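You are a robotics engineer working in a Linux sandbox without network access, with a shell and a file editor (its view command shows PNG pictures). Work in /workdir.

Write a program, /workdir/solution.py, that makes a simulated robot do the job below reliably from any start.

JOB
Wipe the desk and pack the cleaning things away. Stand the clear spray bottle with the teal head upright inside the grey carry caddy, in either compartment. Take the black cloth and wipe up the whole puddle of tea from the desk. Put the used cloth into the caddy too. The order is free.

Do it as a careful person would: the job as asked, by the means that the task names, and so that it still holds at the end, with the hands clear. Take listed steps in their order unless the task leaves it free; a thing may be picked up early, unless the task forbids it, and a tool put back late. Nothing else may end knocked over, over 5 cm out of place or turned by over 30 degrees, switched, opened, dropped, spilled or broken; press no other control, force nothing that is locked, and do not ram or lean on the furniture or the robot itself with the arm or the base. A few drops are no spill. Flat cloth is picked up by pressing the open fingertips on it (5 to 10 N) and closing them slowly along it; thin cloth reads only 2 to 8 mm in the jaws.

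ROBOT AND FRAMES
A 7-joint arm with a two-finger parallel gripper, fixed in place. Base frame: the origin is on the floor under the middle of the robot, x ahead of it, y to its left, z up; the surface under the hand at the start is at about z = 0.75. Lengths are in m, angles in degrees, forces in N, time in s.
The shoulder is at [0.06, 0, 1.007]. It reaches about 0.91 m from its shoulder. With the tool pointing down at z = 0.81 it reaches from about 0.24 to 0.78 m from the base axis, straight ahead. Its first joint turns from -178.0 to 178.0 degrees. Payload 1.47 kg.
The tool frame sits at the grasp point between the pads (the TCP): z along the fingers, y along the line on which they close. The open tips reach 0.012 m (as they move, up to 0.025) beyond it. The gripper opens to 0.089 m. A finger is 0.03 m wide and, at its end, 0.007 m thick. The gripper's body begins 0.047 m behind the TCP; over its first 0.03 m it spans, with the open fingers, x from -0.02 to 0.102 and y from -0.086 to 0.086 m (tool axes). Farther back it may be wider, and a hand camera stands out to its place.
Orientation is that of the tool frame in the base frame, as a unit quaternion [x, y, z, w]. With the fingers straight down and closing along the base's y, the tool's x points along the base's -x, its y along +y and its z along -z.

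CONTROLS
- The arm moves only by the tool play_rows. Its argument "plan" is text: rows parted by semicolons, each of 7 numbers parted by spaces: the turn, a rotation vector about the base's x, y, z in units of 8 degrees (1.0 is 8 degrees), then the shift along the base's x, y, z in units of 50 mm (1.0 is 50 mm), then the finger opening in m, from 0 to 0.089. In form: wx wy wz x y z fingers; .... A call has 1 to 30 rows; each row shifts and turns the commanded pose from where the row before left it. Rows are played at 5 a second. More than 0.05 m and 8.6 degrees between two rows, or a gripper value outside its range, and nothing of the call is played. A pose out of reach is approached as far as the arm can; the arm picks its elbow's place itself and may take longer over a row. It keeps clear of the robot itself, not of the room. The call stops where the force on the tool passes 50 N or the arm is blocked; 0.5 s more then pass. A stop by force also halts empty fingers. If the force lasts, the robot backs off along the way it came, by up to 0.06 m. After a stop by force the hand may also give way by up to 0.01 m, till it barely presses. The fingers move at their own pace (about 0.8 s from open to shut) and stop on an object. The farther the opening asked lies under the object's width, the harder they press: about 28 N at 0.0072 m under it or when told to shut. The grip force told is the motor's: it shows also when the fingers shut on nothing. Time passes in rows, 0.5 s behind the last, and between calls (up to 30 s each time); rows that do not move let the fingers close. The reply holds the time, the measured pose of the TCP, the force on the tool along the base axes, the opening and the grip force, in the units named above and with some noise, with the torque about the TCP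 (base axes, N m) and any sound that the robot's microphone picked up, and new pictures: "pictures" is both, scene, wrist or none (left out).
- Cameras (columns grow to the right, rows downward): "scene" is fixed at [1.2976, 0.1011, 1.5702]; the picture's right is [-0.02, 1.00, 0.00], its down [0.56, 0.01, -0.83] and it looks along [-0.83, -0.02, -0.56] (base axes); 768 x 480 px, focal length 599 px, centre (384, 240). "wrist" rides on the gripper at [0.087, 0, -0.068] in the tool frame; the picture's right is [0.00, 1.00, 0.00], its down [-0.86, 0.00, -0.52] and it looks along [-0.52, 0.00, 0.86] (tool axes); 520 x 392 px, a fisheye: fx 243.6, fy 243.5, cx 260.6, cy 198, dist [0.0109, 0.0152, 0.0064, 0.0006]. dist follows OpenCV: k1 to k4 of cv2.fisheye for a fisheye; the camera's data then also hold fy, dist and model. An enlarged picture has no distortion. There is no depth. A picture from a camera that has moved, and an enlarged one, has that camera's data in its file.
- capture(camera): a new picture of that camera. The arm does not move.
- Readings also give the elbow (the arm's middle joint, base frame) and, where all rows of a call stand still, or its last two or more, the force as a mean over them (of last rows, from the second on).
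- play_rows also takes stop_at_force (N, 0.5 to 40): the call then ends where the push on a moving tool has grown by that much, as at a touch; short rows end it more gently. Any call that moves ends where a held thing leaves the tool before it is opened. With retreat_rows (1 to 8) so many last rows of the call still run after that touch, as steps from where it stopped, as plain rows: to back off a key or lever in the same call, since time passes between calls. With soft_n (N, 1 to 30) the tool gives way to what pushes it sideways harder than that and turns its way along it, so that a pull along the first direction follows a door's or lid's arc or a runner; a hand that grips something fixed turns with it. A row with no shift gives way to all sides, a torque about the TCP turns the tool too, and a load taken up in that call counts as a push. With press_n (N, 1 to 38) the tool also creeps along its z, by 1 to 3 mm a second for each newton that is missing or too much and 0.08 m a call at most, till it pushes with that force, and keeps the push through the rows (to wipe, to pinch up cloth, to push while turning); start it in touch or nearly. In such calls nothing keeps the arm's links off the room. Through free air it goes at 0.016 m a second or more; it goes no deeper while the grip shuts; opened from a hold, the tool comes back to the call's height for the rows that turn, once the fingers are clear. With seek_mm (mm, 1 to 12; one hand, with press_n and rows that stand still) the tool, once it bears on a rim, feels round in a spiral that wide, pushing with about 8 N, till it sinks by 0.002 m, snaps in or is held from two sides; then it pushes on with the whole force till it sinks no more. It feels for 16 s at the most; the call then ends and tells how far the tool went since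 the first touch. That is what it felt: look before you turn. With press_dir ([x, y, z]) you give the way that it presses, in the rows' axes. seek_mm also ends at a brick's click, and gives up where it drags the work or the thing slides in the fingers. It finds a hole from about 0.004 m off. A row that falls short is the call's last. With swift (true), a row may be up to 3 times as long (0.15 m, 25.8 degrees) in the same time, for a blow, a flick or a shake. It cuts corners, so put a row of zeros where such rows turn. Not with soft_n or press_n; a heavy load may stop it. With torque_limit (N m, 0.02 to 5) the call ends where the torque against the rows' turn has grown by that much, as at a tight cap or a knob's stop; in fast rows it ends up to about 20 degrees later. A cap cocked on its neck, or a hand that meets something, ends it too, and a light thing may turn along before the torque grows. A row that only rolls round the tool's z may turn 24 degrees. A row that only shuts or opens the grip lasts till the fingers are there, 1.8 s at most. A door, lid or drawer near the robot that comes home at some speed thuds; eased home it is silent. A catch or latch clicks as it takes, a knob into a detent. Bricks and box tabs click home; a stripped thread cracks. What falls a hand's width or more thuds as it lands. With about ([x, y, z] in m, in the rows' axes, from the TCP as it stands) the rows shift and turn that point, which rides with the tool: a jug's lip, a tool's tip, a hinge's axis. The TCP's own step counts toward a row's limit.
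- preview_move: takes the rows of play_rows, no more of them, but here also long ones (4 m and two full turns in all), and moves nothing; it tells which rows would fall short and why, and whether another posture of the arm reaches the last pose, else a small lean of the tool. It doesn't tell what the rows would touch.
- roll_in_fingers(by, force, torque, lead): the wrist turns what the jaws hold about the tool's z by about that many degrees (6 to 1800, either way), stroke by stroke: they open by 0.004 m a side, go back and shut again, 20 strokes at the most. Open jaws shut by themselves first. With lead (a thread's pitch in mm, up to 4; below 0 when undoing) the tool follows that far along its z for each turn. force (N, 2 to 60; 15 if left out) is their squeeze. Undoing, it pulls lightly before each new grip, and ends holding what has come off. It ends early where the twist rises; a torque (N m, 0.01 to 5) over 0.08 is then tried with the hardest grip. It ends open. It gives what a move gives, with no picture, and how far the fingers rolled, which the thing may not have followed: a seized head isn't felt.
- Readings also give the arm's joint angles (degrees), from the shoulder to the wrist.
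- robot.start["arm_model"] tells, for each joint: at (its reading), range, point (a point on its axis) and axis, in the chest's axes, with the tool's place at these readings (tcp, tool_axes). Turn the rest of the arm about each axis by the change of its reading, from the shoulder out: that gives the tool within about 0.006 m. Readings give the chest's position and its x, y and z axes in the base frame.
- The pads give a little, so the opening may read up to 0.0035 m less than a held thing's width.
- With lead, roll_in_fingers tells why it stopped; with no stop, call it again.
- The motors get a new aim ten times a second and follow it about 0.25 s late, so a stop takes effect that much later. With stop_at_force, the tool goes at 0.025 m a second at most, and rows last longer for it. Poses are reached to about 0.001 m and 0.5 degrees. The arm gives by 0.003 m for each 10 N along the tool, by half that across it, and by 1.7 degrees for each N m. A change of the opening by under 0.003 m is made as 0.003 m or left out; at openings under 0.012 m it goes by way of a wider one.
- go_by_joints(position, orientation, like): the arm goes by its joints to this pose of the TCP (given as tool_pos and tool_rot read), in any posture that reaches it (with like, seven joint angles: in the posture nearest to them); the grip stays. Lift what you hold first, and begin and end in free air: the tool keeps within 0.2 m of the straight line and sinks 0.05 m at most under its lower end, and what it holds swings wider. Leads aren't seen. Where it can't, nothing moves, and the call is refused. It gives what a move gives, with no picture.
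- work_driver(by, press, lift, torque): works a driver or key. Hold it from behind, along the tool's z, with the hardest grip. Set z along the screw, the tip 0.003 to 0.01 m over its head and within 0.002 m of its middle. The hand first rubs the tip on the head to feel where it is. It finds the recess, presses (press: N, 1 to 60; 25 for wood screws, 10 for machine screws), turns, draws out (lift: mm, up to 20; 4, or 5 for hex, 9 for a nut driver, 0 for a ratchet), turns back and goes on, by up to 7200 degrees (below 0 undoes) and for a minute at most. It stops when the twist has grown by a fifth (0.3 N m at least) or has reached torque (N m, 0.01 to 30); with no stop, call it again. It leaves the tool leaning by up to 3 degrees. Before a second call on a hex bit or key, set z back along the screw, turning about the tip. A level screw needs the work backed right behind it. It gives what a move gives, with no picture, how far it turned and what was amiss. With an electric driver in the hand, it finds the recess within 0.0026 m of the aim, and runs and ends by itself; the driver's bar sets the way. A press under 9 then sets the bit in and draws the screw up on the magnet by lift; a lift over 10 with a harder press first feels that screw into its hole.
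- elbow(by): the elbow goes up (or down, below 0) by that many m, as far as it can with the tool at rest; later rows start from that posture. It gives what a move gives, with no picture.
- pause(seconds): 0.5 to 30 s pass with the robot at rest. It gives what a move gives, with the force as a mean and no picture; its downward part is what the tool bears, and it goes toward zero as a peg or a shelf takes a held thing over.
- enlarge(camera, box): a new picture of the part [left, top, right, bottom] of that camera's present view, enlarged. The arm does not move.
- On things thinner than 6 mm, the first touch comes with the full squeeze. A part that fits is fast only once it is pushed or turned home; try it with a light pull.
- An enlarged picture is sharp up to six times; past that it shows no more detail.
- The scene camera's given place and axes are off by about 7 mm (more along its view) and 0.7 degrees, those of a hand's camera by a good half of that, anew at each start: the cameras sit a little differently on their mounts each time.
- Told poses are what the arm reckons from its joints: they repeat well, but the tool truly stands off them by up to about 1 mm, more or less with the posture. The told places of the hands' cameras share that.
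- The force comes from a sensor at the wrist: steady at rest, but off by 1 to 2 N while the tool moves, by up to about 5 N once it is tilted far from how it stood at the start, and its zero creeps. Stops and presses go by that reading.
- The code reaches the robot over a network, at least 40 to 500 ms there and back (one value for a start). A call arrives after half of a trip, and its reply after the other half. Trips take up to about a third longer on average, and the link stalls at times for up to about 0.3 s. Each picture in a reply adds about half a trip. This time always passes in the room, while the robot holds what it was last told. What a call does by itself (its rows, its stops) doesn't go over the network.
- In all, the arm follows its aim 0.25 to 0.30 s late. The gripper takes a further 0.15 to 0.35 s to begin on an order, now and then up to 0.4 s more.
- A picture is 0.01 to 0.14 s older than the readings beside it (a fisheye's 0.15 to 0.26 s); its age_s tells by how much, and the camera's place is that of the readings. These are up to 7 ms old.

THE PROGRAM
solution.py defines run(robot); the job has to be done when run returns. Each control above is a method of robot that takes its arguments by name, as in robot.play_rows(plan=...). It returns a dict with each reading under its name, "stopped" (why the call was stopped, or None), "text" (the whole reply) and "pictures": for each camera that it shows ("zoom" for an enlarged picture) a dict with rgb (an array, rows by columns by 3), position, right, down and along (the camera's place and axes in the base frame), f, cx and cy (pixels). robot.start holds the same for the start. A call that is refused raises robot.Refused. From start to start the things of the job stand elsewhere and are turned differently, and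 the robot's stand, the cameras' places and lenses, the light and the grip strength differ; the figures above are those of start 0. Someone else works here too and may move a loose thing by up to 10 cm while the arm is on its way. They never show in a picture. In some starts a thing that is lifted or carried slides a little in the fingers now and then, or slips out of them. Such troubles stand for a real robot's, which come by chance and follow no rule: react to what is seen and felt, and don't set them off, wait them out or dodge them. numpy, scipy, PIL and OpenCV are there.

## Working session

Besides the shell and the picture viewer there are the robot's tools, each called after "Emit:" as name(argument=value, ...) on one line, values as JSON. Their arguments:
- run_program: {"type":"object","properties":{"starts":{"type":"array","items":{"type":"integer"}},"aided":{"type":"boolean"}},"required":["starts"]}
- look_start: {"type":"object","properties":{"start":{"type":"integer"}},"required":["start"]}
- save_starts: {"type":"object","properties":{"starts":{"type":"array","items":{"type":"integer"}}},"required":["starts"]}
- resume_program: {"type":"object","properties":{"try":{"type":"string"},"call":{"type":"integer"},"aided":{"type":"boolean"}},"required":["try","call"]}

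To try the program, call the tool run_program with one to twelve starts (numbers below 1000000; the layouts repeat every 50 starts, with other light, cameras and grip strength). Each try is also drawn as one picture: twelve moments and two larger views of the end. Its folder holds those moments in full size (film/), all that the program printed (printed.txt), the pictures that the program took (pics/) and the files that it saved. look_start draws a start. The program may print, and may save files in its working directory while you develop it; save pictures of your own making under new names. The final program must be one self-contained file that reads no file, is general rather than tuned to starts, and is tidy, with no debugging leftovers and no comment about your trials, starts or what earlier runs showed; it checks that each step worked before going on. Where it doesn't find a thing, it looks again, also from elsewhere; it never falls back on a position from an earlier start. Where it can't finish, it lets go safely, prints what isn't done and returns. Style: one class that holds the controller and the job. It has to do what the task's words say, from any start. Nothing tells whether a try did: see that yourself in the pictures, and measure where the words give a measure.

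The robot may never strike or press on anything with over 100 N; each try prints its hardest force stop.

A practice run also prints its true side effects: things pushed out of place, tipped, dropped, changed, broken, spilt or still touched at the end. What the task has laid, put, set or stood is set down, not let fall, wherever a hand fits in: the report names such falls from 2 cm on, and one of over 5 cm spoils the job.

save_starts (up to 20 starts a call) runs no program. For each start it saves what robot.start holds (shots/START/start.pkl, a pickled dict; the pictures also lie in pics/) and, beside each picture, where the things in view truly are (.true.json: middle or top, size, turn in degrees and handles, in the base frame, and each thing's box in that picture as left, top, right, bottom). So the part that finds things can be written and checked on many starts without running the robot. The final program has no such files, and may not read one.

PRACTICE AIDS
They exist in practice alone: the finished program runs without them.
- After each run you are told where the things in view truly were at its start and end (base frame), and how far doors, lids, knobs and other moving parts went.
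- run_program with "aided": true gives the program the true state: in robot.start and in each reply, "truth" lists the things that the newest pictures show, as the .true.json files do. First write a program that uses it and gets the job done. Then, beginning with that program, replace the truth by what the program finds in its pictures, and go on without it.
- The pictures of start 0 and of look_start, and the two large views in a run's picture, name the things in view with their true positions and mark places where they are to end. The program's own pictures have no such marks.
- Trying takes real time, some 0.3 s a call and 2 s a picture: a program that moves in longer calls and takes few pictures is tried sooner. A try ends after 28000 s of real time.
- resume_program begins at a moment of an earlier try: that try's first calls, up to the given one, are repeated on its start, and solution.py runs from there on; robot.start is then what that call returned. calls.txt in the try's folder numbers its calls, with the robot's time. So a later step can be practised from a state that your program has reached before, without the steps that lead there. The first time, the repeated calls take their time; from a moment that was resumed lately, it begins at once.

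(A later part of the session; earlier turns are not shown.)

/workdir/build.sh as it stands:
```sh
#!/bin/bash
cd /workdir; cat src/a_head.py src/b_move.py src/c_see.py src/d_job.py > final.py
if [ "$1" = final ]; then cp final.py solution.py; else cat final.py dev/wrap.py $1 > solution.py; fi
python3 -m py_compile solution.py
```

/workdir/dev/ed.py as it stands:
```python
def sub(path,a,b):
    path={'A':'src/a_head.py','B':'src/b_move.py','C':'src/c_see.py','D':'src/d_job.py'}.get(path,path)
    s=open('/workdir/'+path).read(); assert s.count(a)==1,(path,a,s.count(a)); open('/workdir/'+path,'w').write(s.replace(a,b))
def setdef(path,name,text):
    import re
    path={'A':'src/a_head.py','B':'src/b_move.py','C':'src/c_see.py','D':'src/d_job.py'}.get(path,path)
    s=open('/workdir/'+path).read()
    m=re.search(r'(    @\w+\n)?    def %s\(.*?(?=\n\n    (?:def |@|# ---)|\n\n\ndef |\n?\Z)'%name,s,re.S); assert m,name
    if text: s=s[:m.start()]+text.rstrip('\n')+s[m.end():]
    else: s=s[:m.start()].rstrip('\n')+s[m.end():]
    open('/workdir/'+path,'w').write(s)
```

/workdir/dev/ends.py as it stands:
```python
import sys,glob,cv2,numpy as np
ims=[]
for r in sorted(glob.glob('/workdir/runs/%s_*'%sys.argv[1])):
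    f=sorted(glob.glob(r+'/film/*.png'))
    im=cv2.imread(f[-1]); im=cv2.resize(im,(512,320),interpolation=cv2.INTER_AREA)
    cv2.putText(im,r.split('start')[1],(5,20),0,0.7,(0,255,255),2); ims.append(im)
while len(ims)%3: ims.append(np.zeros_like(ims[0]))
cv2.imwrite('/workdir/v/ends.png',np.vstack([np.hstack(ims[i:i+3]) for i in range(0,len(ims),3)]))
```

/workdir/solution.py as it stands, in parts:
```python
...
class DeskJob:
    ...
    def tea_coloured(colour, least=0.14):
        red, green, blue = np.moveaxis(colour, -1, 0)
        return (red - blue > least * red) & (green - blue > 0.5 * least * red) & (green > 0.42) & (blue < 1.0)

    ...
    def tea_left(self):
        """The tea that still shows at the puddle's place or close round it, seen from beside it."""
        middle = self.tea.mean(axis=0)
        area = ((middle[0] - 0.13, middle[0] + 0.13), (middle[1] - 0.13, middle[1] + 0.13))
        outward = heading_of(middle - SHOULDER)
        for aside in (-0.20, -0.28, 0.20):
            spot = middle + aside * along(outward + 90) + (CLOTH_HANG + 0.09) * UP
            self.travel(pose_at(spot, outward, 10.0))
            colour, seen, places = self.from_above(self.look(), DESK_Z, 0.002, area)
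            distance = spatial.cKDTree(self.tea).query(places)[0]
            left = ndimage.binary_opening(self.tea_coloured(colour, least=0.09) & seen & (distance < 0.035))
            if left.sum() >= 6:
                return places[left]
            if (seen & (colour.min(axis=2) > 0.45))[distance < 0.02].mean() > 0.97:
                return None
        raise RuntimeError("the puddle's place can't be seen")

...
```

View /workdir/v/a.png

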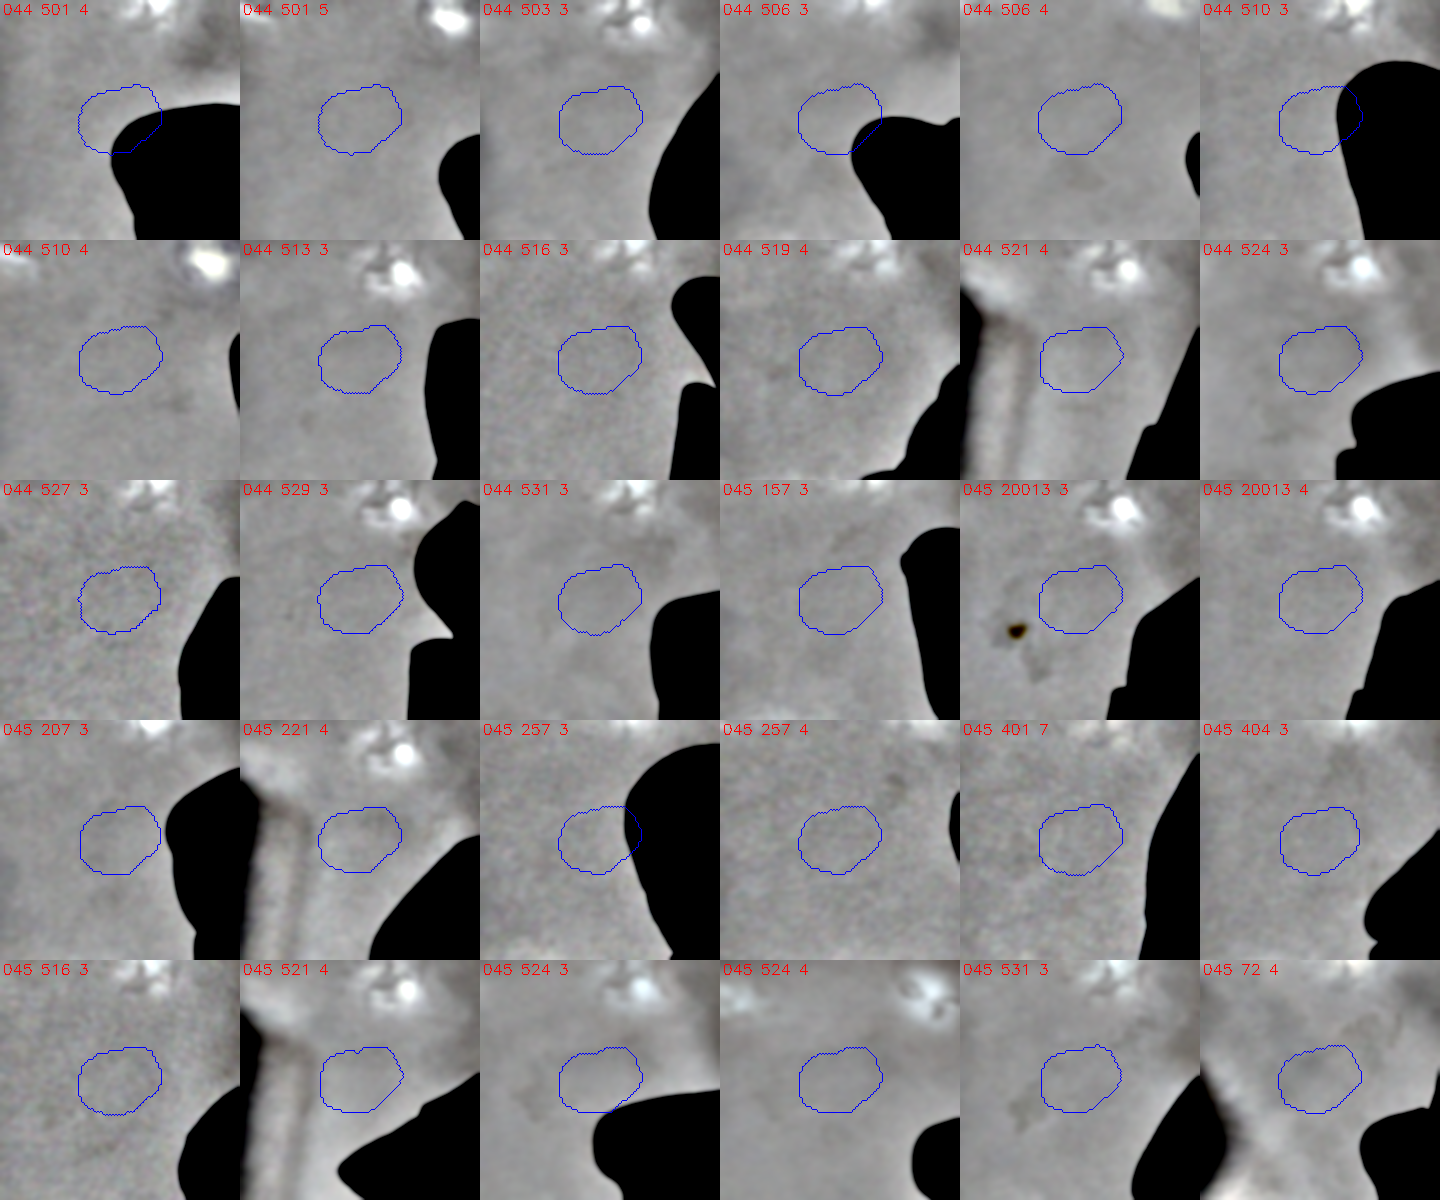

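```bash
cd /workdir/dev && python3 - <<'E'
from ed import *
sub('D','''            left = ndimage.binary_opening(self.tea_coloured(colour, least=0.09) & seen & (distance < 0.035))
''','''            # Deep shade is tinted like thin tea, so there only what lies close to the puddle counts.
            near = distance < np.where(colour[..., 1] > 0.6, 0.06, 0.035)
            left = ndimage.binary_opening(self.tea_coloured(colour, least=0.09) & seen & near)
''')
E
cd .. && ./build.sh final && cp solution.py v/final_A.py && python3 -m py_compile solution.py && awk 'length>120' solution.py | wc -l; grep -n -i -E "open\(|pickle|truth|trace|import " solution.py; grep -n "#" solution.py | grep -v -- "-----"; tail -12 solution.py; md5sum solution.py
```

```text
0
7:import contextlib
8:import itertools
9:import math
11:import cv2
12:import numpy as np
13:from scipy import ndimage, optimize, spatial
14:from scipy.spatial.transform import Rotation
33:# The teal parts of the bottle, about its foot: x toward the nozzle, z along the bottle.
47:# How far the bottle can slide down before its head leaves the fingertips.
49:# What the hand may hold, as balls (drop below the grasp point, radius), and the openings at which it is held.
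837:            # Deep shade is tinted like thin tea, so there only what lies close to the puddle counts.
        self.travel(SURVEY_POSES[0])

    def run(self):
        self.persist(self.survey)
        steps = {"wiping up the tea": self.wipe_up, "packing the cloth": self.pack_cloth,
                 "packing the bottle": self.pack_bottle, "clearing the hand": self.withdraw}
        undone = [name for name, step in steps.items() if self.caddy is None or not self.persist(step)]
        print("Not done: " + ", ".join(undone) if undone else "Done.")


def run(robot):
    DeskJob(robot).run()
f038ba88d7ef99ea530ce220c8c82b94  solution.py
```

Emit:
run_program(starts=[32,33,34,35,36,37,38,39,40,41,42,43], aided=false)

```text
start 32: the program ran to its end; ended at 167 s after 71 calls; force stops 0; side effects: none; picture: runs/046_start32/film.png
truly, at the start (base frame, m): spray bottle middle [0.764, 0.119, 0.85], turned -71.0 degrees; cleaning caddy middle [0.391, 0.514, 0.855], turned 28.0 degrees; cloth middle [0.521, -0.335, 0.752], its own corners [[0.391, -0.14, 0.751], [0.44, -0.154, 0.751], [0.745, -0.36, 0.751], [0.731, -0.278, 0.751]], 54% lying open
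truly, at the end (base frame, m): spray bottle middle [0.371, 0.567, 0.854], turned 27.0 degrees; cleaning caddy middle [0.391, 0.514, 0.855], turned 28.0 degrees; cloth middle [0.422, 0.454, 0.787], its own corners [[0.361, 0.443, 0.755], [0.388, 0.46, 0.755], [0.392, 0.481, 0.755], [0.39, 0.476, 0.755]], 11% lying open
truly, parts that move: spray nozzle turns from 0 (shut) to 90 (open) degrees: 0 at the start, 0 to 0 on the way, 0 at the end; spray trigger turns from 0 (shut) to 19 (open) degrees: -0 at the start, -0 to -0 on the way, -0 at the end
Done.

start 33: the program ran to its end; ended at 185 s after 75 calls; force stops 0; side effects: none; picture: runs/046_start33/film.png
truly, at the start (base frame, m): spray bottle middle [0.764, 0.119, 0.85], turned -71.0 degrees; cleaning caddy middle [0.493, 0.431, 0.855], turned 3.0 degrees; cloth middle [0.521, -0.336, 0.752], its own corners [[0.391, -0.14, 0.751], [0.44, -0.154, 0.751], [0.745, -0.361, 0.751], [0.731, -0.278, 0.751]], 54% lying open
truly, at the end (base frame, m): spray bottle middle [0.498, 0.49, 0.854], turned 3.0 degrees; cleaning caddy middle [0.493, 0.431, 0.855], turned 3.0 degrees; cloth middle [0.489, 0.371, 0.789], its own corners [[0.437, 0.38, 0.755], [0.447, 0.385, 0.758], [0.476, 0.402, 0.755], [0.467, 0.41, 0.756]], 10% lying open
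truly, parts that move: spray nozzle turns from 0 (shut) to 90 (open) degrees: 0 at the start, 0 to 0 on the way, 0 at the end; spray trigger turns from 0 (shut) to 19 (open) degrees: -0 at the start, -0 to -0 on the way, -0 at the end
Done.

start 34: the program ran to its end; ended at 174 s after 68 calls; force stops 0; side effects: none; picture: runs/046_start34/film.png
truly, at the start (base frame, m): spray bottle middle [0.764, 0.069, 0.85], turned -71.0 degrees; cleaning caddy middle [0.365, 0.247, 0.855], turned -22.0 degrees; cloth middle [0.521, -0.386, 0.752], its own corners [[0.391, -0.19, 0.751], [0.44, -0.204, 0.751], [0.745, -0.411, 0.751], [0.731, -0.328, 0.751]], 54% lying open
truly, at the end (base frame, m): spray bottle middle [0.388, 0.293, 0.854], turned -21.0 degrees; cleaning caddy middle [0.365, 0.247, 0.855], turned -22.0 degrees; cloth middle [0.39, 0.174, 0.786], its own corners [[0.38, 0.227, 0.756], [0.408, 0.18, 0.755], [0.465, 0.194, 0.755], [0.506, 0.179, 0.755]], 11% lying open; spray nozzle middle [0.443, 0.272, 0.999], turned to 0.0 degrees (shut 0.0, open 90.0); spray head middle [0.392, 0.292, 0.888], turned -21.0 degrees; spray trigger middle [0.422, 0.28, 0.964], turned to -0.0 degrees (shut 0.0, open 19.0)
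truly, parts that move: spray nozzle turns from 0 (shut) to 90 (open) degrees: 0 at the start, 0 to 0 on the way, 0 at the end; spray trigger turns from 0 (shut) to 19 (open) degrees: -0 at the start, -0 to -0 on the way, -0 at the end
Done.

start 35: the program ran to its end; ended at 205 s after 84 calls; force stops 0; side effects: none; picture: runs/046_start35/film.png
truly, at the start (base frame, m): spray bottle middle [0.814, 0.019, 0.85], turned -71.0 degrees; cleaning caddy middle [0.417, 0.252, 0.855], turned 161.0 degrees; cloth middle [0.571, -0.436, 0.752], its own corners [[0.44, -0.24, 0.751], [0.49, -0.254, 0.751], [0.795, -0.461, 0.751], [0.781, -0.378, 0.751]], 54% lying open
truly, at the end (base frame, m): spray bottle middle [0.431, 0.311, 0.854], turned -19.0 degrees; cleaning caddy middle [0.417, 0.252, 0.855], turned 161.0 degrees; cloth middle [0.382, 0.2, 0.79], its own corners [[0.399, 0.251, 0.755], [0.358, 0.196, 0.755], [0.401, 0.2, 0.755], [0.395, 0.248, 0.767]], 9% lying open; spray nozzle middle [0.487, 0.292, 0.999], turned to 0.0 degrees (shut 0.0, open 90.0); spray head middle [0.436, 0.309, 0.888], turned -19.0 degrees; spray trigger middle [0.466, 0.299, 0.964], turned to -0.0 degrees (shut 0.0, open 19.0)
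truly, parts that move: spray nozzle turns from 0 (shut) to 90 (open) degrees: 0 at the start, 0 to 0 on the way, 0 at the end; spray trigger turns from 0 (shut) to 19 (open) degrees: -0 at the start, -0 to -0 on the way, -0 at the end
Done.

start 36: the program ran to its end; ended at 177 s after 71 calls; force stops 0; side effects: none; picture: runs/046_start36/film.png
truly, at the start (base frame, m): spray bottle middle [0.764, 0.019, 0.85], turned -71.0 degrees; cleaning caddy middle [0.447, 0.209, 0.855], turned 41.0 degrees; cloth middle [0.521, -0.436, 0.752], its own corners [[0.39, -0.24, 0.751], [0.44, -0.254, 0.751], [0.745, -0.461, 0.751], [0.731, -0.378, 0.751]], 54% lying open
truly, at the end (base frame, m): spray bottle middle [0.512, 0.198, 0.854], turned 40.0 degrees; cleaning caddy middle [0.447, 0.209, 0.855], turned 41.0 degrees; cloth middle [0.391, 0.251, 0.789], its own corners [[0.386, 0.266, 0.755], [0.373, 0.25, 0.756], [0.393, 0.274, 0.755], [0.386, 0.266, 0.756]], 10% lying open; spray head middle [0.516, 0.202, 0.888], turned 40.0 degrees; spray nozzle middle [0.557, 0.236, 0.999], turned to 0.0 degrees (shut 0.0, open 90.0); spray trigger middle [0.54, 0.222, 0.964], turned to -0.0 degrees (shut 0.0, open 19.0)
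truly, parts that move: spray nozzle turns from 0 (shut) to 90 (open) degrees: 0 at the start, 0 to 0 on the way, 0 at the end; spray trigger turns from 0 (shut) to 19 (open) degrees: -0 at the start, -0 to -0 on the way, -0 at the end
Done.

start 37: the program ran to its end; ended at 200 s after 68 calls; force stops 0; side effects: none; picture: runs/046_start37/film.png
truly, at the start (base frame, m): spray bottle middle [0.764, 0.019, 0.85], turned -71.0 degrees; cleaning caddy middle [0.368, 0.365, 0.855], turned -55.0 degrees; cloth middle [0.521, -0.436, 0.752], its own corners [[0.39, -0.24, 0.751], [0.44, -0.254, 0.751], [0.745, -0.461, 0.751], [0.731, -0.378, 0.751]], 54% lying open
truly, at the end (base frame, m): spray bottle middle [0.408, 0.397, 0.854], turned 124.0 degrees; cleaning caddy middle [0.368, 0.365, 0.855], turned -55.0 degrees; cloth middle [0.316, 0.333, 0.787], its own corners [[0.266, 0.321, 0.755], [0.306, 0.321, 0.763], [0.249, 0.342, 0.755], [0.271, 0.31, 0.757]], 11% lying open
truly, parts that move: spray nozzle turns from 0 (shut) to 90 (open) degrees: 0 at the start, 0 to 0 on the way, 0 at the end; spray trigger turns from 0 (shut) to 19 (open) degrees: -0 at the start, -0 to -0 on the way, -0 at the end
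Done.

start 38: the program ran to its end; ended at 186 s after 71 calls; force stops 0; side effects: none; picture: runs/046_start38/film.png
truly, at the start (base frame, m): spray bottle middle [0.814, 0.019, 0.85], turned -71.0 degrees; cleaning caddy middle [0.538, 0.223, 0.855], turned 64.0 degrees; cloth middle [0.571, -0.435, 0.752], its own corners [[0.441, -0.24, 0.751], [0.49, -0.254, 0.751], [0.795, -0.46, 0.751], [0.781, -0.378, 0.751]], 54% lying open
truly, at the end (base frame, m): spray bottle middle [0.588, 0.208, 0.854], turned 64.0 degrees; cleaning caddy middle [0.538, 0.223, 0.855], turned 65.0 degrees; cloth middle [0.477, 0.24, 0.789], its own corners [[0.415, 0.221, 0.755], [0.47, 0.248, 0.755], [0.477, 0.28, 0.763], [0.441, 0.263, 0.755]], 11% lying open; spray head middle [0.59, 0.212, 0.888], turned 64.0 degrees; spray nozzle middle [0.614, 0.261, 0.999], turned to 0.0 degrees (shut 0.0, open 90.0); spray trigger middle [0.604, 0.24, 0.964], turned to -0.0 degrees (shut 0.0, open 19.0)
truly, parts that move: spray nozzle turns from 0 (shut) to 90 (open) degrees: 0 at the start, 0 to 0 on the way, 0 at the end; spray trigger turns from 0 (shut) to 19 (open) degrees: -0 at the start, -0 to -0 on the way, -0 at the end
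Done.

start 39: the program ran to its end; ended at 180 s after 72 calls; force stops 0; side effects: none; picture: runs/046_start39/film.png
truly, at the start (base frame, m): spray bottle middle [0.764, 0.069, 0.85], turned -71.0 degrees; cleaning caddy middle [0.552, 0.374, 0.855], turned -60.0 degrees; cloth middle [0.521, -0.385, 0.752], its own corners [[0.391, -0.19, 0.751], [0.44, -0.204, 0.751], [0.745, -0.41, 0.751], [0.731, -0.328, 0.751]], 54% lying open
truly, at the end (base frame, m): spray bottle middle [0.603, 0.402, 0.854], turned 97.0 degrees; cleaning caddy middle [0.552, 0.374, 0.855], turned -60.0 degrees; cloth middle [0.491, 0.33, 0.789], its own corners [[0.476, 0.302, 0.755], [0.463, 0.322, 0.758], [0.456, 0.385, 0.755], [0.469, 0.338, 0.757]], 9% lying open
truly, parts that move: spray nozzle turns from 0 (shut) to 90 (open) degrees: 0 at the start, 0 to 0 on the way, 0 at the end; spray trigger turns from 0 (shut) to 19 (open) degrees: -0 at the start, -0 to -0 on the way, -0 at the end
Done.

start 40: the program ran to its end; ended at 197 s after 77 calls; force stops 0; side effects: none; picture: runs/046_start40/film.png
truly, at the start (base frame, m): spray bottle middle [0.764, 0.069, 0.85], turned -71.0 degrees; cleaning caddy middle [0.359, 0.28, 0.855], turned 69.0 degrees; cloth middle [0.521, -0.385, 0.752], its own corners [[0.391, -0.19, 0.751], [0.44, -0.204, 0.751], [0.745, -0.41, 0.751], [0.731, -0.328, 0.751]], 54% lying open
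truly, at the end (base frame, m): spray bottle middle [0.427, 0.302, 0.854], turned 69.0 degrees; cleaning caddy middle [0.359, 0.28, 0.855], turned 69.0 degrees; cloth middle [0.295, 0.294, 0.787], its own corners [[0.245, 0.291, 0.755], [0.282, 0.291, 0.755], [0.295, 0.299, 0.755], [0.274, 0.309, 0.755]], 10% lying open; spray head middle [0.429, 0.306, 0.888], turned 69.0 degrees; spray nozzle middle [0.448, 0.357, 0.999], turned to 0.0 degrees (shut 0.0, open 90.0); spray trigger middle [0.44, 0.335, 0.964], turned to -0.0 degrees (shut 0.0, open 19.0)
truly, parts that move: spray nozzle turns from 0 (shut) to 90 (open) degrees: 0 at the start, 0 to 0 on the way, 0 at the end; spray trigger turns from 0 (shut) to 19 (open) degrees: -0 at the start, -0 to -0 on the way, -0 at the end
Done.

start 41: the program ran to its end; ended at 170 s after 67 calls; force stops 0; side effects: none; picture: runs/046_start41/film.png
truly, at the start (base frame, m): spray bottle middle [0.764, 0.119, 0.85], turned -71.0 degrees; cleaning caddy middle [0.521, 0.428, 0.855], turned 53.0 degrees; cloth middle [0.521, -0.335, 0.752], its own corners [[0.391, -0.14, 0.751], [0.44, -0.154, 0.751], [0.745, -0.36, 0.751], [0.731, -0.278, 0.751]], 54% lying open
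truly, at the end (base frame, m): spray bottle middle [0.561, 0.396, 0.854], turned 52.0 degrees; cleaning caddy middle [0.521, 0.428, 0.855], turned 53.0 degrees; cloth middle [0.473, 0.469, 0.786], its own corners [[0.416, 0.439, 0.755], [0.393, 0.434, 0.763], [0.441, 0.505, 0.755], [0.426, 0.459, 0.766]], 10% lying open
truly, parts that move: spray nozzle turns from 0 (shut) to 90 (open) degrees: 0 at the start, 0 to 0 on the way, 0 at the end; spray trigger turns from 0 (shut) to 19 (open) degrees: -0 at the start, -0 to -0 on the way, -0 at the end
Done.

start 42: the program ran to its end; ended at 167 s after 70 calls; force stops 0; side effects: none; picture: runs/046_start42/film.png
truly, at the start (base frame, m): spray bottle middle [0.764, 0.019, 0.85], turned -71.0 degrees; cleaning caddy middle [0.472, 0.288, 0.855], turned 161.0 degrees; cloth middle [0.521, -0.436, 0.752], its own corners [[0.39, -0.24, 0.751], [0.44, -0.254, 0.751], [0.745, -0.461, 0.751], [0.731, -0.378, 0.751]], 54% lying open
truly, at the end (base frame, m): spray bottle middle [0.483, 0.344, 0.854], turned -17.0 degrees; cleaning caddy middle [0.472, 0.288, 0.855], turned 161.0 degrees; cloth middle [0.441, 0.235, 0.788], its own corners [[0.411, 0.297, 0.755], [0.429, 0.27, 0.757], [0.458, 0.256, 0.755], [0.439, 0.251, 0.758]], 11% lying open; spray nozzle middle [0.539, 0.327, 0.999], turned to 0.0 degrees (shut 0.0, open 90.0); spray head middle [0.487, 0.342, 0.888], turned -17.0 degrees
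truly, parts that move: spray nozzle turns from 0 (shut) to 90 (open) degrees: 0 at the start, 0 to 0 on the way, 0 at the end; spray trigger turns from 0 (shut) to 19 (open) degrees: -0 at the start, -0 to -0 on the way, -0 at the end
Done.

start 43: the program ran to its end; ended at 173 s after 67 calls; force stops 0; side effects: none; picture: runs/046_start43/film.png
truly, at the start (base frame, m): spray bottle middle [0.764, 0.019, 0.85], turned -71.0 degrees; cleaning caddy middle [0.506, 0.181, 0.855], turned 174.0 degrees; cloth middle [0.521, -0.436, 0.752], its own corners [[0.39, -0.24, 0.751], [0.44, -0.254, 0.751], [0.745, -0.461, 0.751], [0.731, -0.378, 0.751]], 54% lying open
truly, at the end (base frame, m): spray bottle middle [0.512, 0.24, 0.854], turned -6.0 degrees; cleaning caddy middle [0.506, 0.181, 0.855], turned 174.0 degrees; cloth middle [0.484, 0.126, 0.788], its own corners [[0.438, 0.166, 0.755], [0.47, 0.162, 0.756], [0.494, 0.175, 0.755], [0.497, 0.168, 0.81]], 10% lying open; spray head middle [0.517, 0.239, 0.888], turned -6.0 degrees; spray nozzle middle [0.571, 0.234, 0.999], turned to 0.0 degrees (shut 0.0, open 90.0); spray trigger middle [0.548, 0.236, 0.964], turned to -0.0 degrees (shut 0.0, open 19.0)
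truly, parts that move: spray nozzle turns from 0 (shut) to 90 (open) degrees: 0 at the start, 0 to 0 on the way, 0 at the end; spray trigger turns from 0 (shut) to 19 (open) degrees: -0 at the start, -0 to -0 on the way, -0 at the end
Done.
```

```bash
cd /workdir && python3 dev/ends.py 046 && cat > dev/ends2.py <<'E'
import sys,glob,cv2,numpy as np
ims=[]
for r in sorted(glob.glob('/workdir/runs/%s_*'%sys.argv[1])):
    im=cv2.imread(r+'/film.png')[600:1000,690:1230]; im=cv2.resize(im,(512,380),interpolation=cv2.INTER_AREA)
    cv2.putText(im,r.split('start')[1],(5,20),0,0.7,(0,255,255),2); ims.append(im)
while len(ims)%3: ims.append(np.zeros_like(ims[0]))
cv2.imwrite('/workdir/v/ends2.png',np.vstack([np.hstack(ims[i:i+3]) for i in range(0,len(ims),3)]))
E
python3 dev/ends2.py 046; ls runs/046_start35/pics | head -40; cat runs/046_start35/calls.txt | tr '\n' ';' | cut -c1-1800
```

```text
000_scene.json
000_scene.png
000_wrist.json
000_wrist.png
005_wrist.json
005_wrist.png
009_wrist.json
009_wrist.png
012_wrist.json
012_wrist.png
024_wrist.json
024_wrist.png
026_wrist.json
026_wrist.png
029_wrist.json
029_wrist.png
031_wrist.json
031_wrist.png
045_wrist.json
045_wrist.png
047_wrist.json
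047_wrist.png
053_wrist.json
053_wrist.png
062_wrist.json
062_wrist.png
063_wrist.json
063_wrist.png
065_wrist.json
065_wrist.png
066_wrist.json
066_wrist.png
069_wrist.json
069_wrist.png
073_wrist.json
073_wrist.png
075_wrist.json
075_wrist.png
077_wrist.json
077_wrist.png
1 5.5 s play_rows;2 7.3 s go_by_joints;3 8.5 s play_rows;4 8.8 s capture;5 11.4 s play_rows;6 14.5 s play_rows;7 14.8 s capture;8 17.9 s play_rows;9 18.2 s capture;10 24.2 s play_rows;11 25.9 s play_rows;12 29.4 s play_rows;13 31.5 s play_rows;14 38.3 s play_rows;15 42.1 s play_rows;16 45.4 s play_rows;17 45.7 s capture;18 49.8 s play_rows;19 50.1 s capture;20 53.7 s play_rows;21 54.0 s capture;22 57.5 s play_rows;23 57.8 s capture;24 61.4 s play_rows;25 64.0 s play_rows;26 69.7 s play_rows;27 76.5 s play_rows;28 83.3 s play_rows;29 84.5 s play_rows;30 88.2 s play_rows;31 90.7 s play_rows;32 91.0 s capture;33 94.9 s play_rows;34 95.2 s capture;35 99.3 s play_rows;36 104.5 s play_rows;37 106.1 s play_rows;38 106.4 s capture;39 111.1 s play_rows;40 117.2 s play_rows;41 120.3 s play_rows;42 123.3 s play_rows;43 125.9 s play_rows;44 128.6 s play_rows;45 128.8 s capture;46 130.0 s capture;47 131.4 s play_rows;48 131.7 s capture;49 132.8 s capture;50 135.8 s play_rows;51 136.1 s capture;52 138.3 s play_rows;53 141.2 s play_rows;54 141.4 s capture;55 143.7 s play_rows;56 143.9 s capture;57 146.2 s play_rows;58 146.5 s capture;59 152.1 s play_rows;60 154.3 s play_rows;61 157.4 s play_rows;62 160.9 s play_rows;63 162.5 s play_rows;64 162.8 s capture;65 165.3 s play_rows;66 168.3 s play_rows;67 170.1 s play_rows;68 170.4 s capture;69 173.2 s play_rows;70 176.3 s play_rows;71 177.9 s play_rows;72 178.2 s capture;73 180.9 s play_rows;74 181.2 s capture;75 183.2 s play_rows;76 190.4 s play_rows;77 193.6 s play_rows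;78 195.8 s play_rows;79 198.4 s play_rows;80 198.7 s capture;81 199.8 s capture;82 201.8 s play_rows;83 202.1 s capture;84 204.9 s play_rows;
```

View /workdir/v/ends.png

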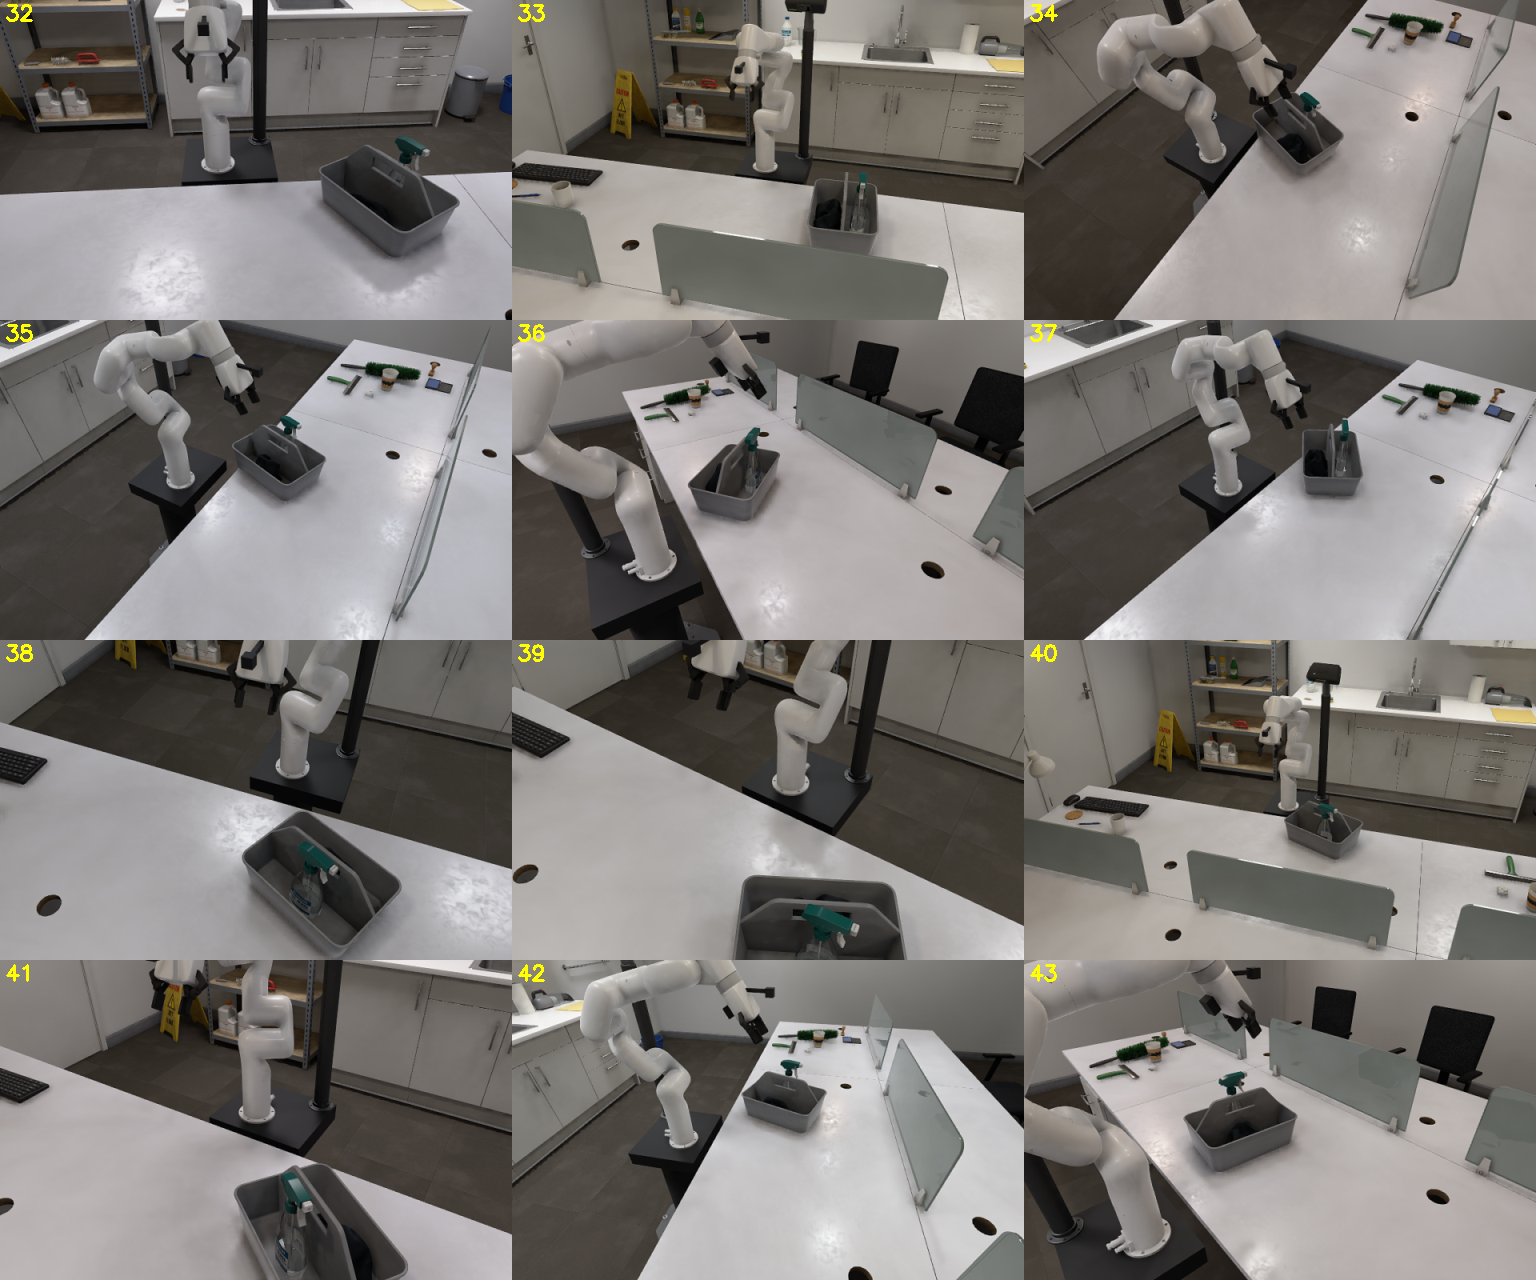

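View /workdir/v/ends2.png

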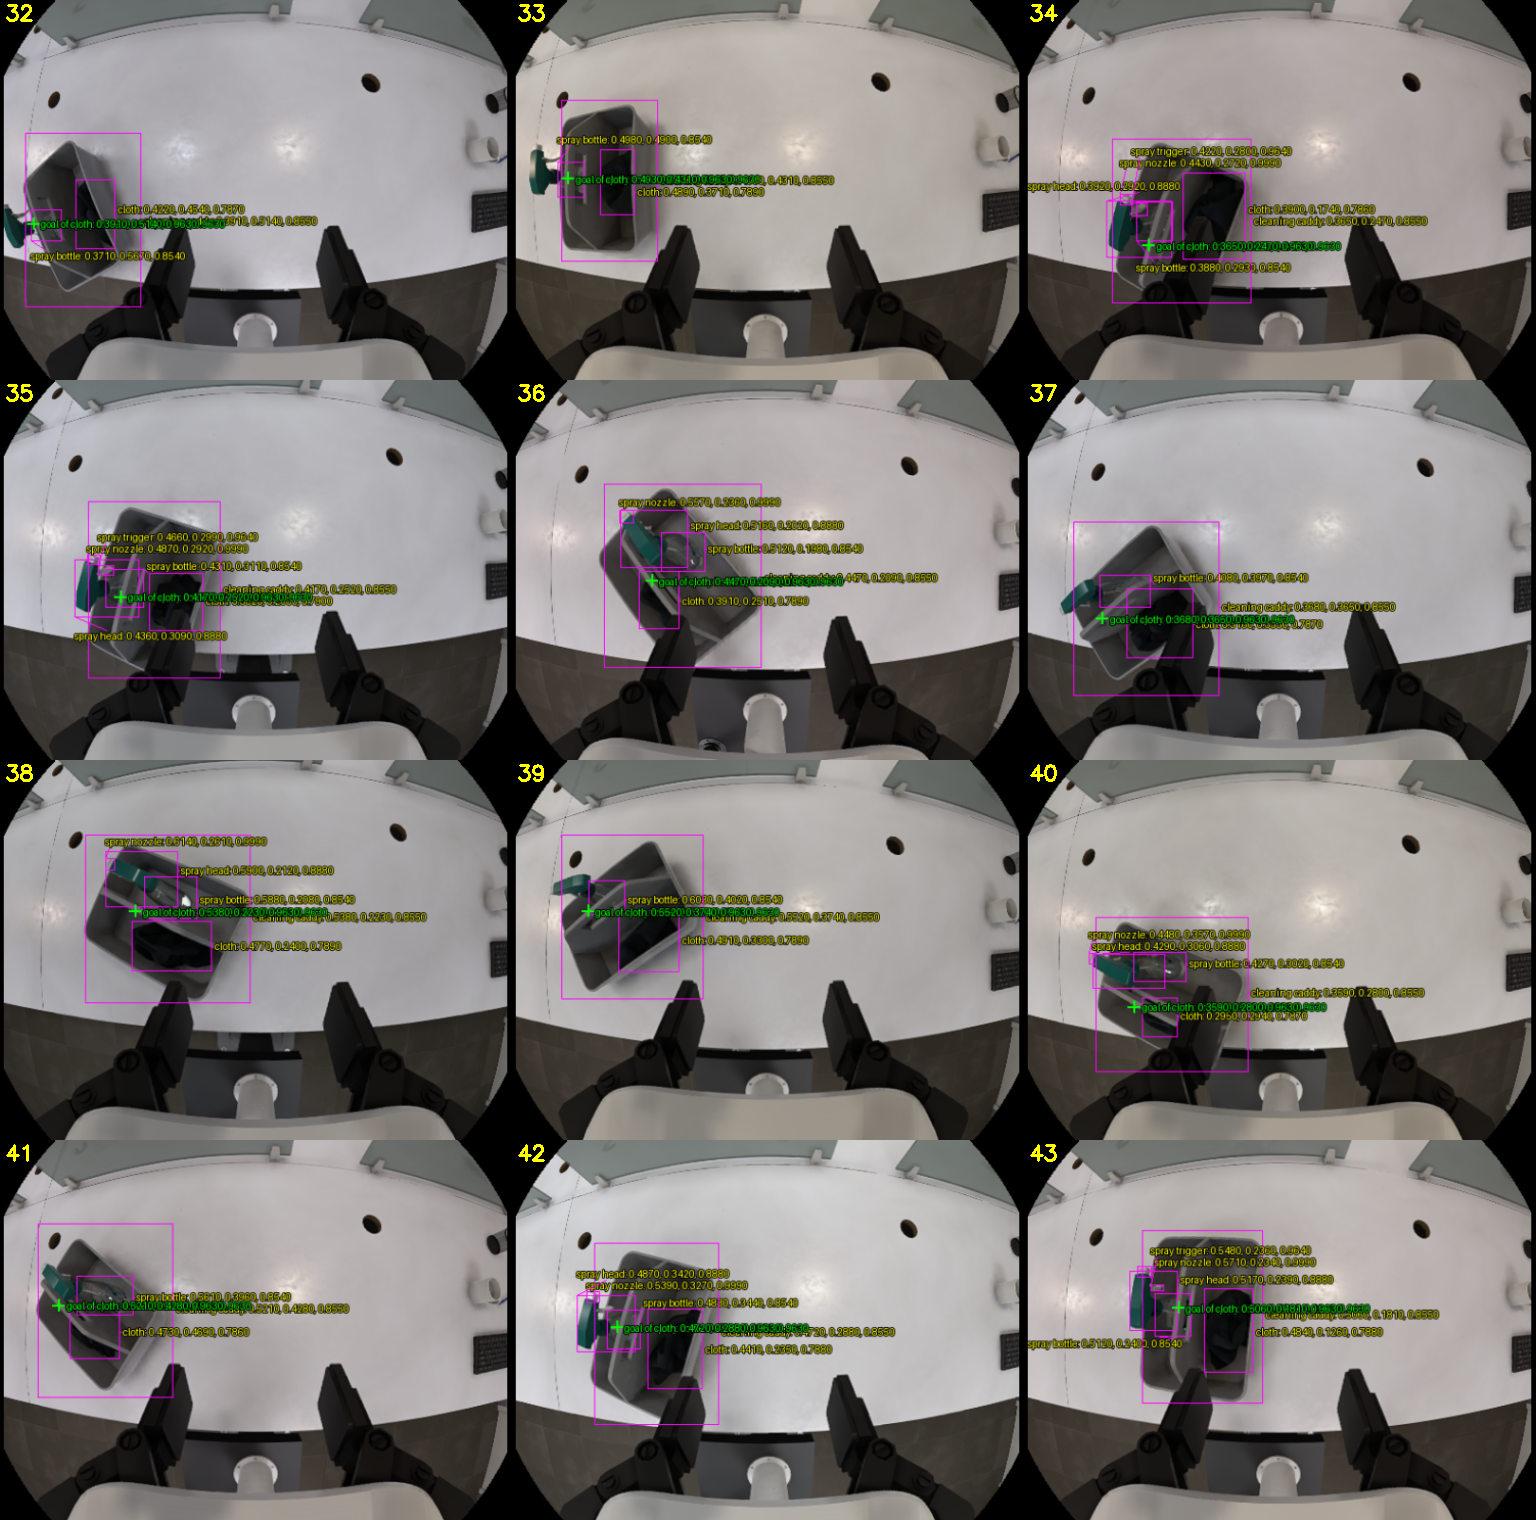

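Emit:
run_program(starts=[44,45,46,47,48,49], aided=false)

```text
start 44: the program ran to its end; ended at 189 s after 77 calls; force stops 0; side effects: none; picture: runs/047_start44/film.png
truly, at the start (base frame, m): spray bottle middle [0.764, 0.019, 0.85], turned -71.0 degrees; cleaning caddy middle [0.596, 0.296, 0.855], turned 7.0 degrees; cloth middle [0.521, -0.435, 0.752], its own corners [[0.391, -0.24, 0.751], [0.44, -0.254, 0.751], [0.745, -0.46, 0.751], [0.731, -0.378, 0.751]], 54% lying open
truly, at the end (base frame, m): spray bottle middle [0.583, 0.351, 0.854], turned 7.0 degrees; cleaning caddy middle [0.596, 0.296, 0.855], turned 7.0 degrees; cloth middle [0.587, 0.233, 0.786], its own corners [[0.539, 0.236, 0.755], [0.539, 0.234, 0.762], [0.602, 0.28, 0.755], [0.623, 0.284, 0.755]], 13% lying open
truly, parts that move: spray nozzle turns from 0 (shut) to 90 (open) degrees: 0 at the start, 0 to 0 on the way, 0 at the end; spray trigger turns from 0 (shut) to 19 (open) degrees: -0 at the start, -0 to -0 on the way, -0 at the end
Done.

start 45: the program ran to its end; ended at 177 s after 72 calls; force stops 0; side effects: none; picture: runs/047_start45/film.png
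truly, at the start (base frame, m): spray bottle middle [0.814, 0.069, 0.85], turned -71.0 degrees; cleaning caddy middle [0.461, 0.352, 0.855], turned 98.0 degrees; cloth middle [0.571, -0.386, 0.752], its own corners [[0.441, -0.19, 0.751], [0.49, -0.204, 0.751], [0.795, -0.411, 0.751], [0.781, -0.328, 0.751]], 54% lying open
truly, at the end (base frame, m): spray bottle middle [0.511, 0.37, 0.854], turned 99.0 degrees; cleaning caddy middle [0.461, 0.352, 0.855], turned 98.0 degrees; cloth middle [0.396, 0.342, 0.788], its own corners [[0.384, 0.289, 0.755], [0.382, 0.279, 0.758], [0.358, 0.37, 0.755], [0.354, 0.32, 0.756]], 10% lying open
truly, parts that move: spray nozzle turns from 0 (shut) to 90 (open) degrees: 0 at the start, 0 to 0 on the way, 0 at the end; spray trigger turns from 0 (shut) to 19 (open) degrees: -0 at the start, -0 to -0 on the way, -0 at the end
Done.

start 46: the program ran to its end; ended at 167 s after 65 calls; force stops 0; side effects: none; picture: runs/047_start46/film.png
truly, at the start (base frame, m): spray bottle middle [0.814, 0.019, 0.85], turned -71.0 degrees; cleaning caddy middle [0.511, 0.149, 0.855], turned 80.0 degrees; cloth middle [0.571, -0.435, 0.752], its own corners [[0.441, -0.24, 0.751], [0.49, -0.254, 0.751], [0.795, -0.46, 0.751], [0.781, -0.378, 0.751]], 54% lying open
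truly, at the end (base frame, m): spray bottle middle [0.561, 0.163, 0.854], turned 80.0 degrees; cleaning caddy middle [0.511, 0.149, 0.855], turned 80.0 degrees; cloth middle [0.438, 0.139, 0.79], its own corners [[0.389, 0.095, 0.755], [0.405, 0.134, 0.755], [0.405, 0.178, 0.755], [0.415, 0.137, 0.756]], 10% lying open; spray head middle [0.562, 0.168, 0.888], turned 80.0 degrees; spray nozzle middle [0.571, 0.222, 0.999], turned to 0.0 degrees (shut 0.0, open 90.0); spray trigger middle [0.567, 0.199, 0.964], turned to -0.0 degrees (shut 0.0, open 19.0)
truly, parts that move: spray nozzle turns from 0 (shut) to 90 (open) degrees: 0 at the start, 0 to 0 on the way, 0 at the end; spray trigger turns from 0 (shut) to 19 (open) degrees: -0 at the start, -0 to -0 on the way, -0 at the end
Done.

start 47: the program ran to its end; ended at 170 s after 71 calls; force stops 0; side effects: none; picture: runs/047_start47/film.png
truly, at the start (base frame, m): spray bottle middle [0.814, 0.069, 0.85], turned -71.0 degrees; cleaning caddy middle [0.506, 0.293, 0.855], turned 36.0 degrees; cloth middle [0.571, -0.386, 0.752], its own corners [[0.441, -0.19, 0.751], [0.49, -0.204, 0.751], [0.795, -0.411, 0.751], [0.781, -0.328, 0.751]], 54% lying open
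truly, at the end (base frame, m): spray bottle middle [0.548, 0.257, 0.854], turned 38.0 degrees; cleaning caddy middle [0.506, 0.293, 0.855], turned 36.0 degrees; cloth middle [0.446, 0.341, 0.789], its own corners [[0.392, 0.337, 0.755], [0.43, 0.331, 0.755], [0.404, 0.348, 0.766], [0.442, 0.333, 0.756]], 10% lying open; spray head middle [0.552, 0.26, 0.888], turned 38.0 degrees; spray nozzle middle [0.594, 0.293, 0.999], turned to 0.0 degrees (shut 0.0, open 90.0); spray trigger middle [0.576, 0.279, 0.964], turned to -0.0 degrees (shut 0.0, open 19.0)
truly, parts that move: spray trigger turns from 0 (shut) to 19 (open) degrees: -0 at the start, -0 to -0 on the way, -0 at the end; spray nozzle turns from 0 (shut) to 90 (open) degrees: 0 at the start, 0 to 0 on the way, 0 at the end
Done.

start 48: the program ran to its end; ended at 172 s after 74 calls; force stops 0; side effects: none; picture: runs/047_start48/film.png
truly, at the start (base frame, m): spray bottle middle [0.764, 0.119, 0.85], turned -71.0 degrees; cleaning caddy middle [0.444, 0.377, 0.855], turned 150.0 degrees; cloth middle [0.521, -0.335, 0.752], its own corners [[0.391, -0.14, 0.751], [0.44, -0.154, 0.751], [0.745, -0.36, 0.751], [0.731, -0.278, 0.751]], 54% lying open
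truly, at the end (base frame, m): spray bottle middle [0.475, 0.421, 0.854], turned -31.0 degrees; cleaning caddy middle [0.444, 0.377, 0.855], turned 150.0 degrees; cloth middle [0.404, 0.323, 0.79], its own corners [[0.333, 0.396, 0.755], [0.356, 0.407, 0.761], [0.436, 0.335, 0.755], [0.408, 0.358, 0.755]], 11% lying open
truly, parts that move: spray nozzle turns from 0 (shut) to 90 (open) degrees: 0 at the start, 0 to 0 on the way, 0 at the end; spray trigger turns from 0 (shut) to 19 (open) degrees: -0 at the start, -0 to -0 on the way, -0 at the end
Done.

start 49: the program ran to its end; ended at 203 s after 78 calls; force stops 0; side effects: none; picture: runs/047_start49/film.png
truly, at the start (base frame, m): spray bottle middle [0.764, 0.069, 0.85], turned -71.0 degrees; cleaning caddy middle [0.378, 0.226, 0.855], turned -47.0 degrees; cloth middle [0.521, -0.386, 0.752], its own corners [[0.391, -0.19, 0.751], [0.44, -0.204, 0.751], [0.745, -0.411, 0.751], [0.731, -0.328, 0.751]], 54% lying open
truly, at the end (base frame, m): spray bottle middle [0.342, 0.186, 0.854], turned -45.0 degrees; cleaning caddy middle [0.378, 0.226, 0.855], turned -47.0 degrees; cloth middle [0.419, 0.277, 0.787], its own corners [[0.414, 0.313, 0.756], [0.437, 0.293, 0.755], [0.465, 0.267, 0.755], [0.457, 0.277, 0.755]], 10% lying open; spray nozzle middle [0.383, 0.144, 0.999], turned to 0.0 degrees (shut 0.0, open 90.0); spray trigger middle [0.367, 0.16, 0.964], turned to -0.0 degrees (shut 0.0, open 19.0); spray head middle [0.345, 0.182, 0.888], turned -45.0 degrees
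truly, parts that move: spray nozzle turns from 0 (shut) to 90 (open) degrees: 0 at the start, 0 to 0 on the way, 0 at the end; spray trigger turns from 0 (shut) to 19 (open) degrees: -0 at the start, -0 to -0 on the way, -0 at the end
Done.
```

```bash
cd /workdir && python3 dev/ends.py 047 && python3 dev/ends2.py 047 && python3 - <<'E'
import cv2,numpy as np,glob,json
a=cv2.imread('v/ends.png'); b=cv2.imread('v/ends2.png'); cv2.imwrite('v/a.png',np.vstack([a,b]))
tiles=[]
for r in sorted(glob.glob('runs/04[67]_*')):
    fs=sorted(glob.glob(r+'/pics/*_wrist.png'))
    # last three pictures are the final check; the one before is the last with the bottle in hand
    big=[]
    for f in fs:
        im=cv2.imread(f).astype(float); B,G,R=im[...,0],im[...,1],im[...,2]
        m=((G-R)/(G+5)>0.3)&(G>20); m[:, :190]=0; m[:,330:]=0
        big.append((m.sum(), np.nonzero(m)[0].mean() if m.any() else 0))
    k=len(fs)-4
    im=cv2.imread(fs[k])[60:392,130:390].copy()
    cv2.putText(im,r.split('start')[1],(5,20),0,0.7,(0,255,255),2); tiles.append(im)
    print(r, [(int(n),int(y)) for n,y in big[-8:-3]], open(r+'/printed.txt').read().split())
cv2.imwrite('v/b.png',np.vstack([np.hstack(tiles[i:i+6]) for i in range(0,18,6)]))
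E
md5sum solution.py runs/046_start32/solution.py runs/047_start49/solution.py
```

```text
runs/046_start32 [(2406, 171), (3930, 208), (6109, 257), (7802, 264), (7678, 259)] ['Done.']
runs/046_start33 [(6573, 258), (9541, 257), (7823, 258), (9637, 258), (8944, 250)] ['Done.']
runs/046_start34 [(2818, 169), (4069, 213), (5673, 257), (9817, 246), (9898, 249)] ['Done.']
runs/046_start35 [(6138, 259), (10206, 257), (9013, 258), (10175, 257), (9781, 253)] ['Done.']
runs/046_start36 [(6707, 266), (8058, 270), (10668, 257), (8053, 270), (7986, 271)] ['Done.']
runs/046_start37 [(2941, 170), (4435, 208), (7250, 263), (10571, 247), (10628, 247)] ['Done.']
runs/046_start38 [(7765, 252), (8619, 256), (11836, 247), (8675, 254), (8691, 252)] ['Done.']
runs/046_start39 [(5871, 261), (9751, 252), (8134, 255), (9648, 251), (9412, 248)] ['Done.']
runs/046_start40 [(5450, 264), (8444, 249), (8589, 255), (8487, 250), (8476, 249)] ['Done.']
runs/046_start41 [(5940, 263), (6860, 269), (8719, 259), (6862, 268), (6779, 264)] ['Done.']
runs/046_start42 [(2558, 166), (3780, 211), (6533, 263), (10285, 253), (10377, 253)] ['Done.']
runs/046_start43 [(2596, 162), (3977, 207), (6545, 263), (11701, 258), (11445, 256)] ['Done.']
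runs/047_start44 [(6797, 265), (10644, 258), (10289, 255), (10577, 258), (10433, 256)] ['Done.']
runs/047_start45 [(6600, 256), (10645, 238), (8250, 250), (11048, 241), (10531, 239)] ['Done.']
runs/047_start46 [(2534, 160), (3978, 213), (6841, 263), (5843, 247), (5394, 244)] ['Done.']
runs/047_start47 [(8022, 265), (9018, 266), (11154, 255), (9313, 267), (9069, 265)] ['Done.']
runs/047_start48 [(7242, 260), (10990, 254), (9874, 254), (11113, 255), (10422, 253)] ['Done.']
runs/047_start49 [(2658, 162), (4005, 212), (6389, 263), (8421, 259), (8218, 260)] ['Done.']
f038ba88d7ef99ea530ce220c8c82b94  solution.py
f038ba88d7ef99ea530ce220c8c82b94  runs/046_start32/solution.py
f038ba88d7ef99ea530ce220c8c82b94  runs/047_start49/solution.py
```

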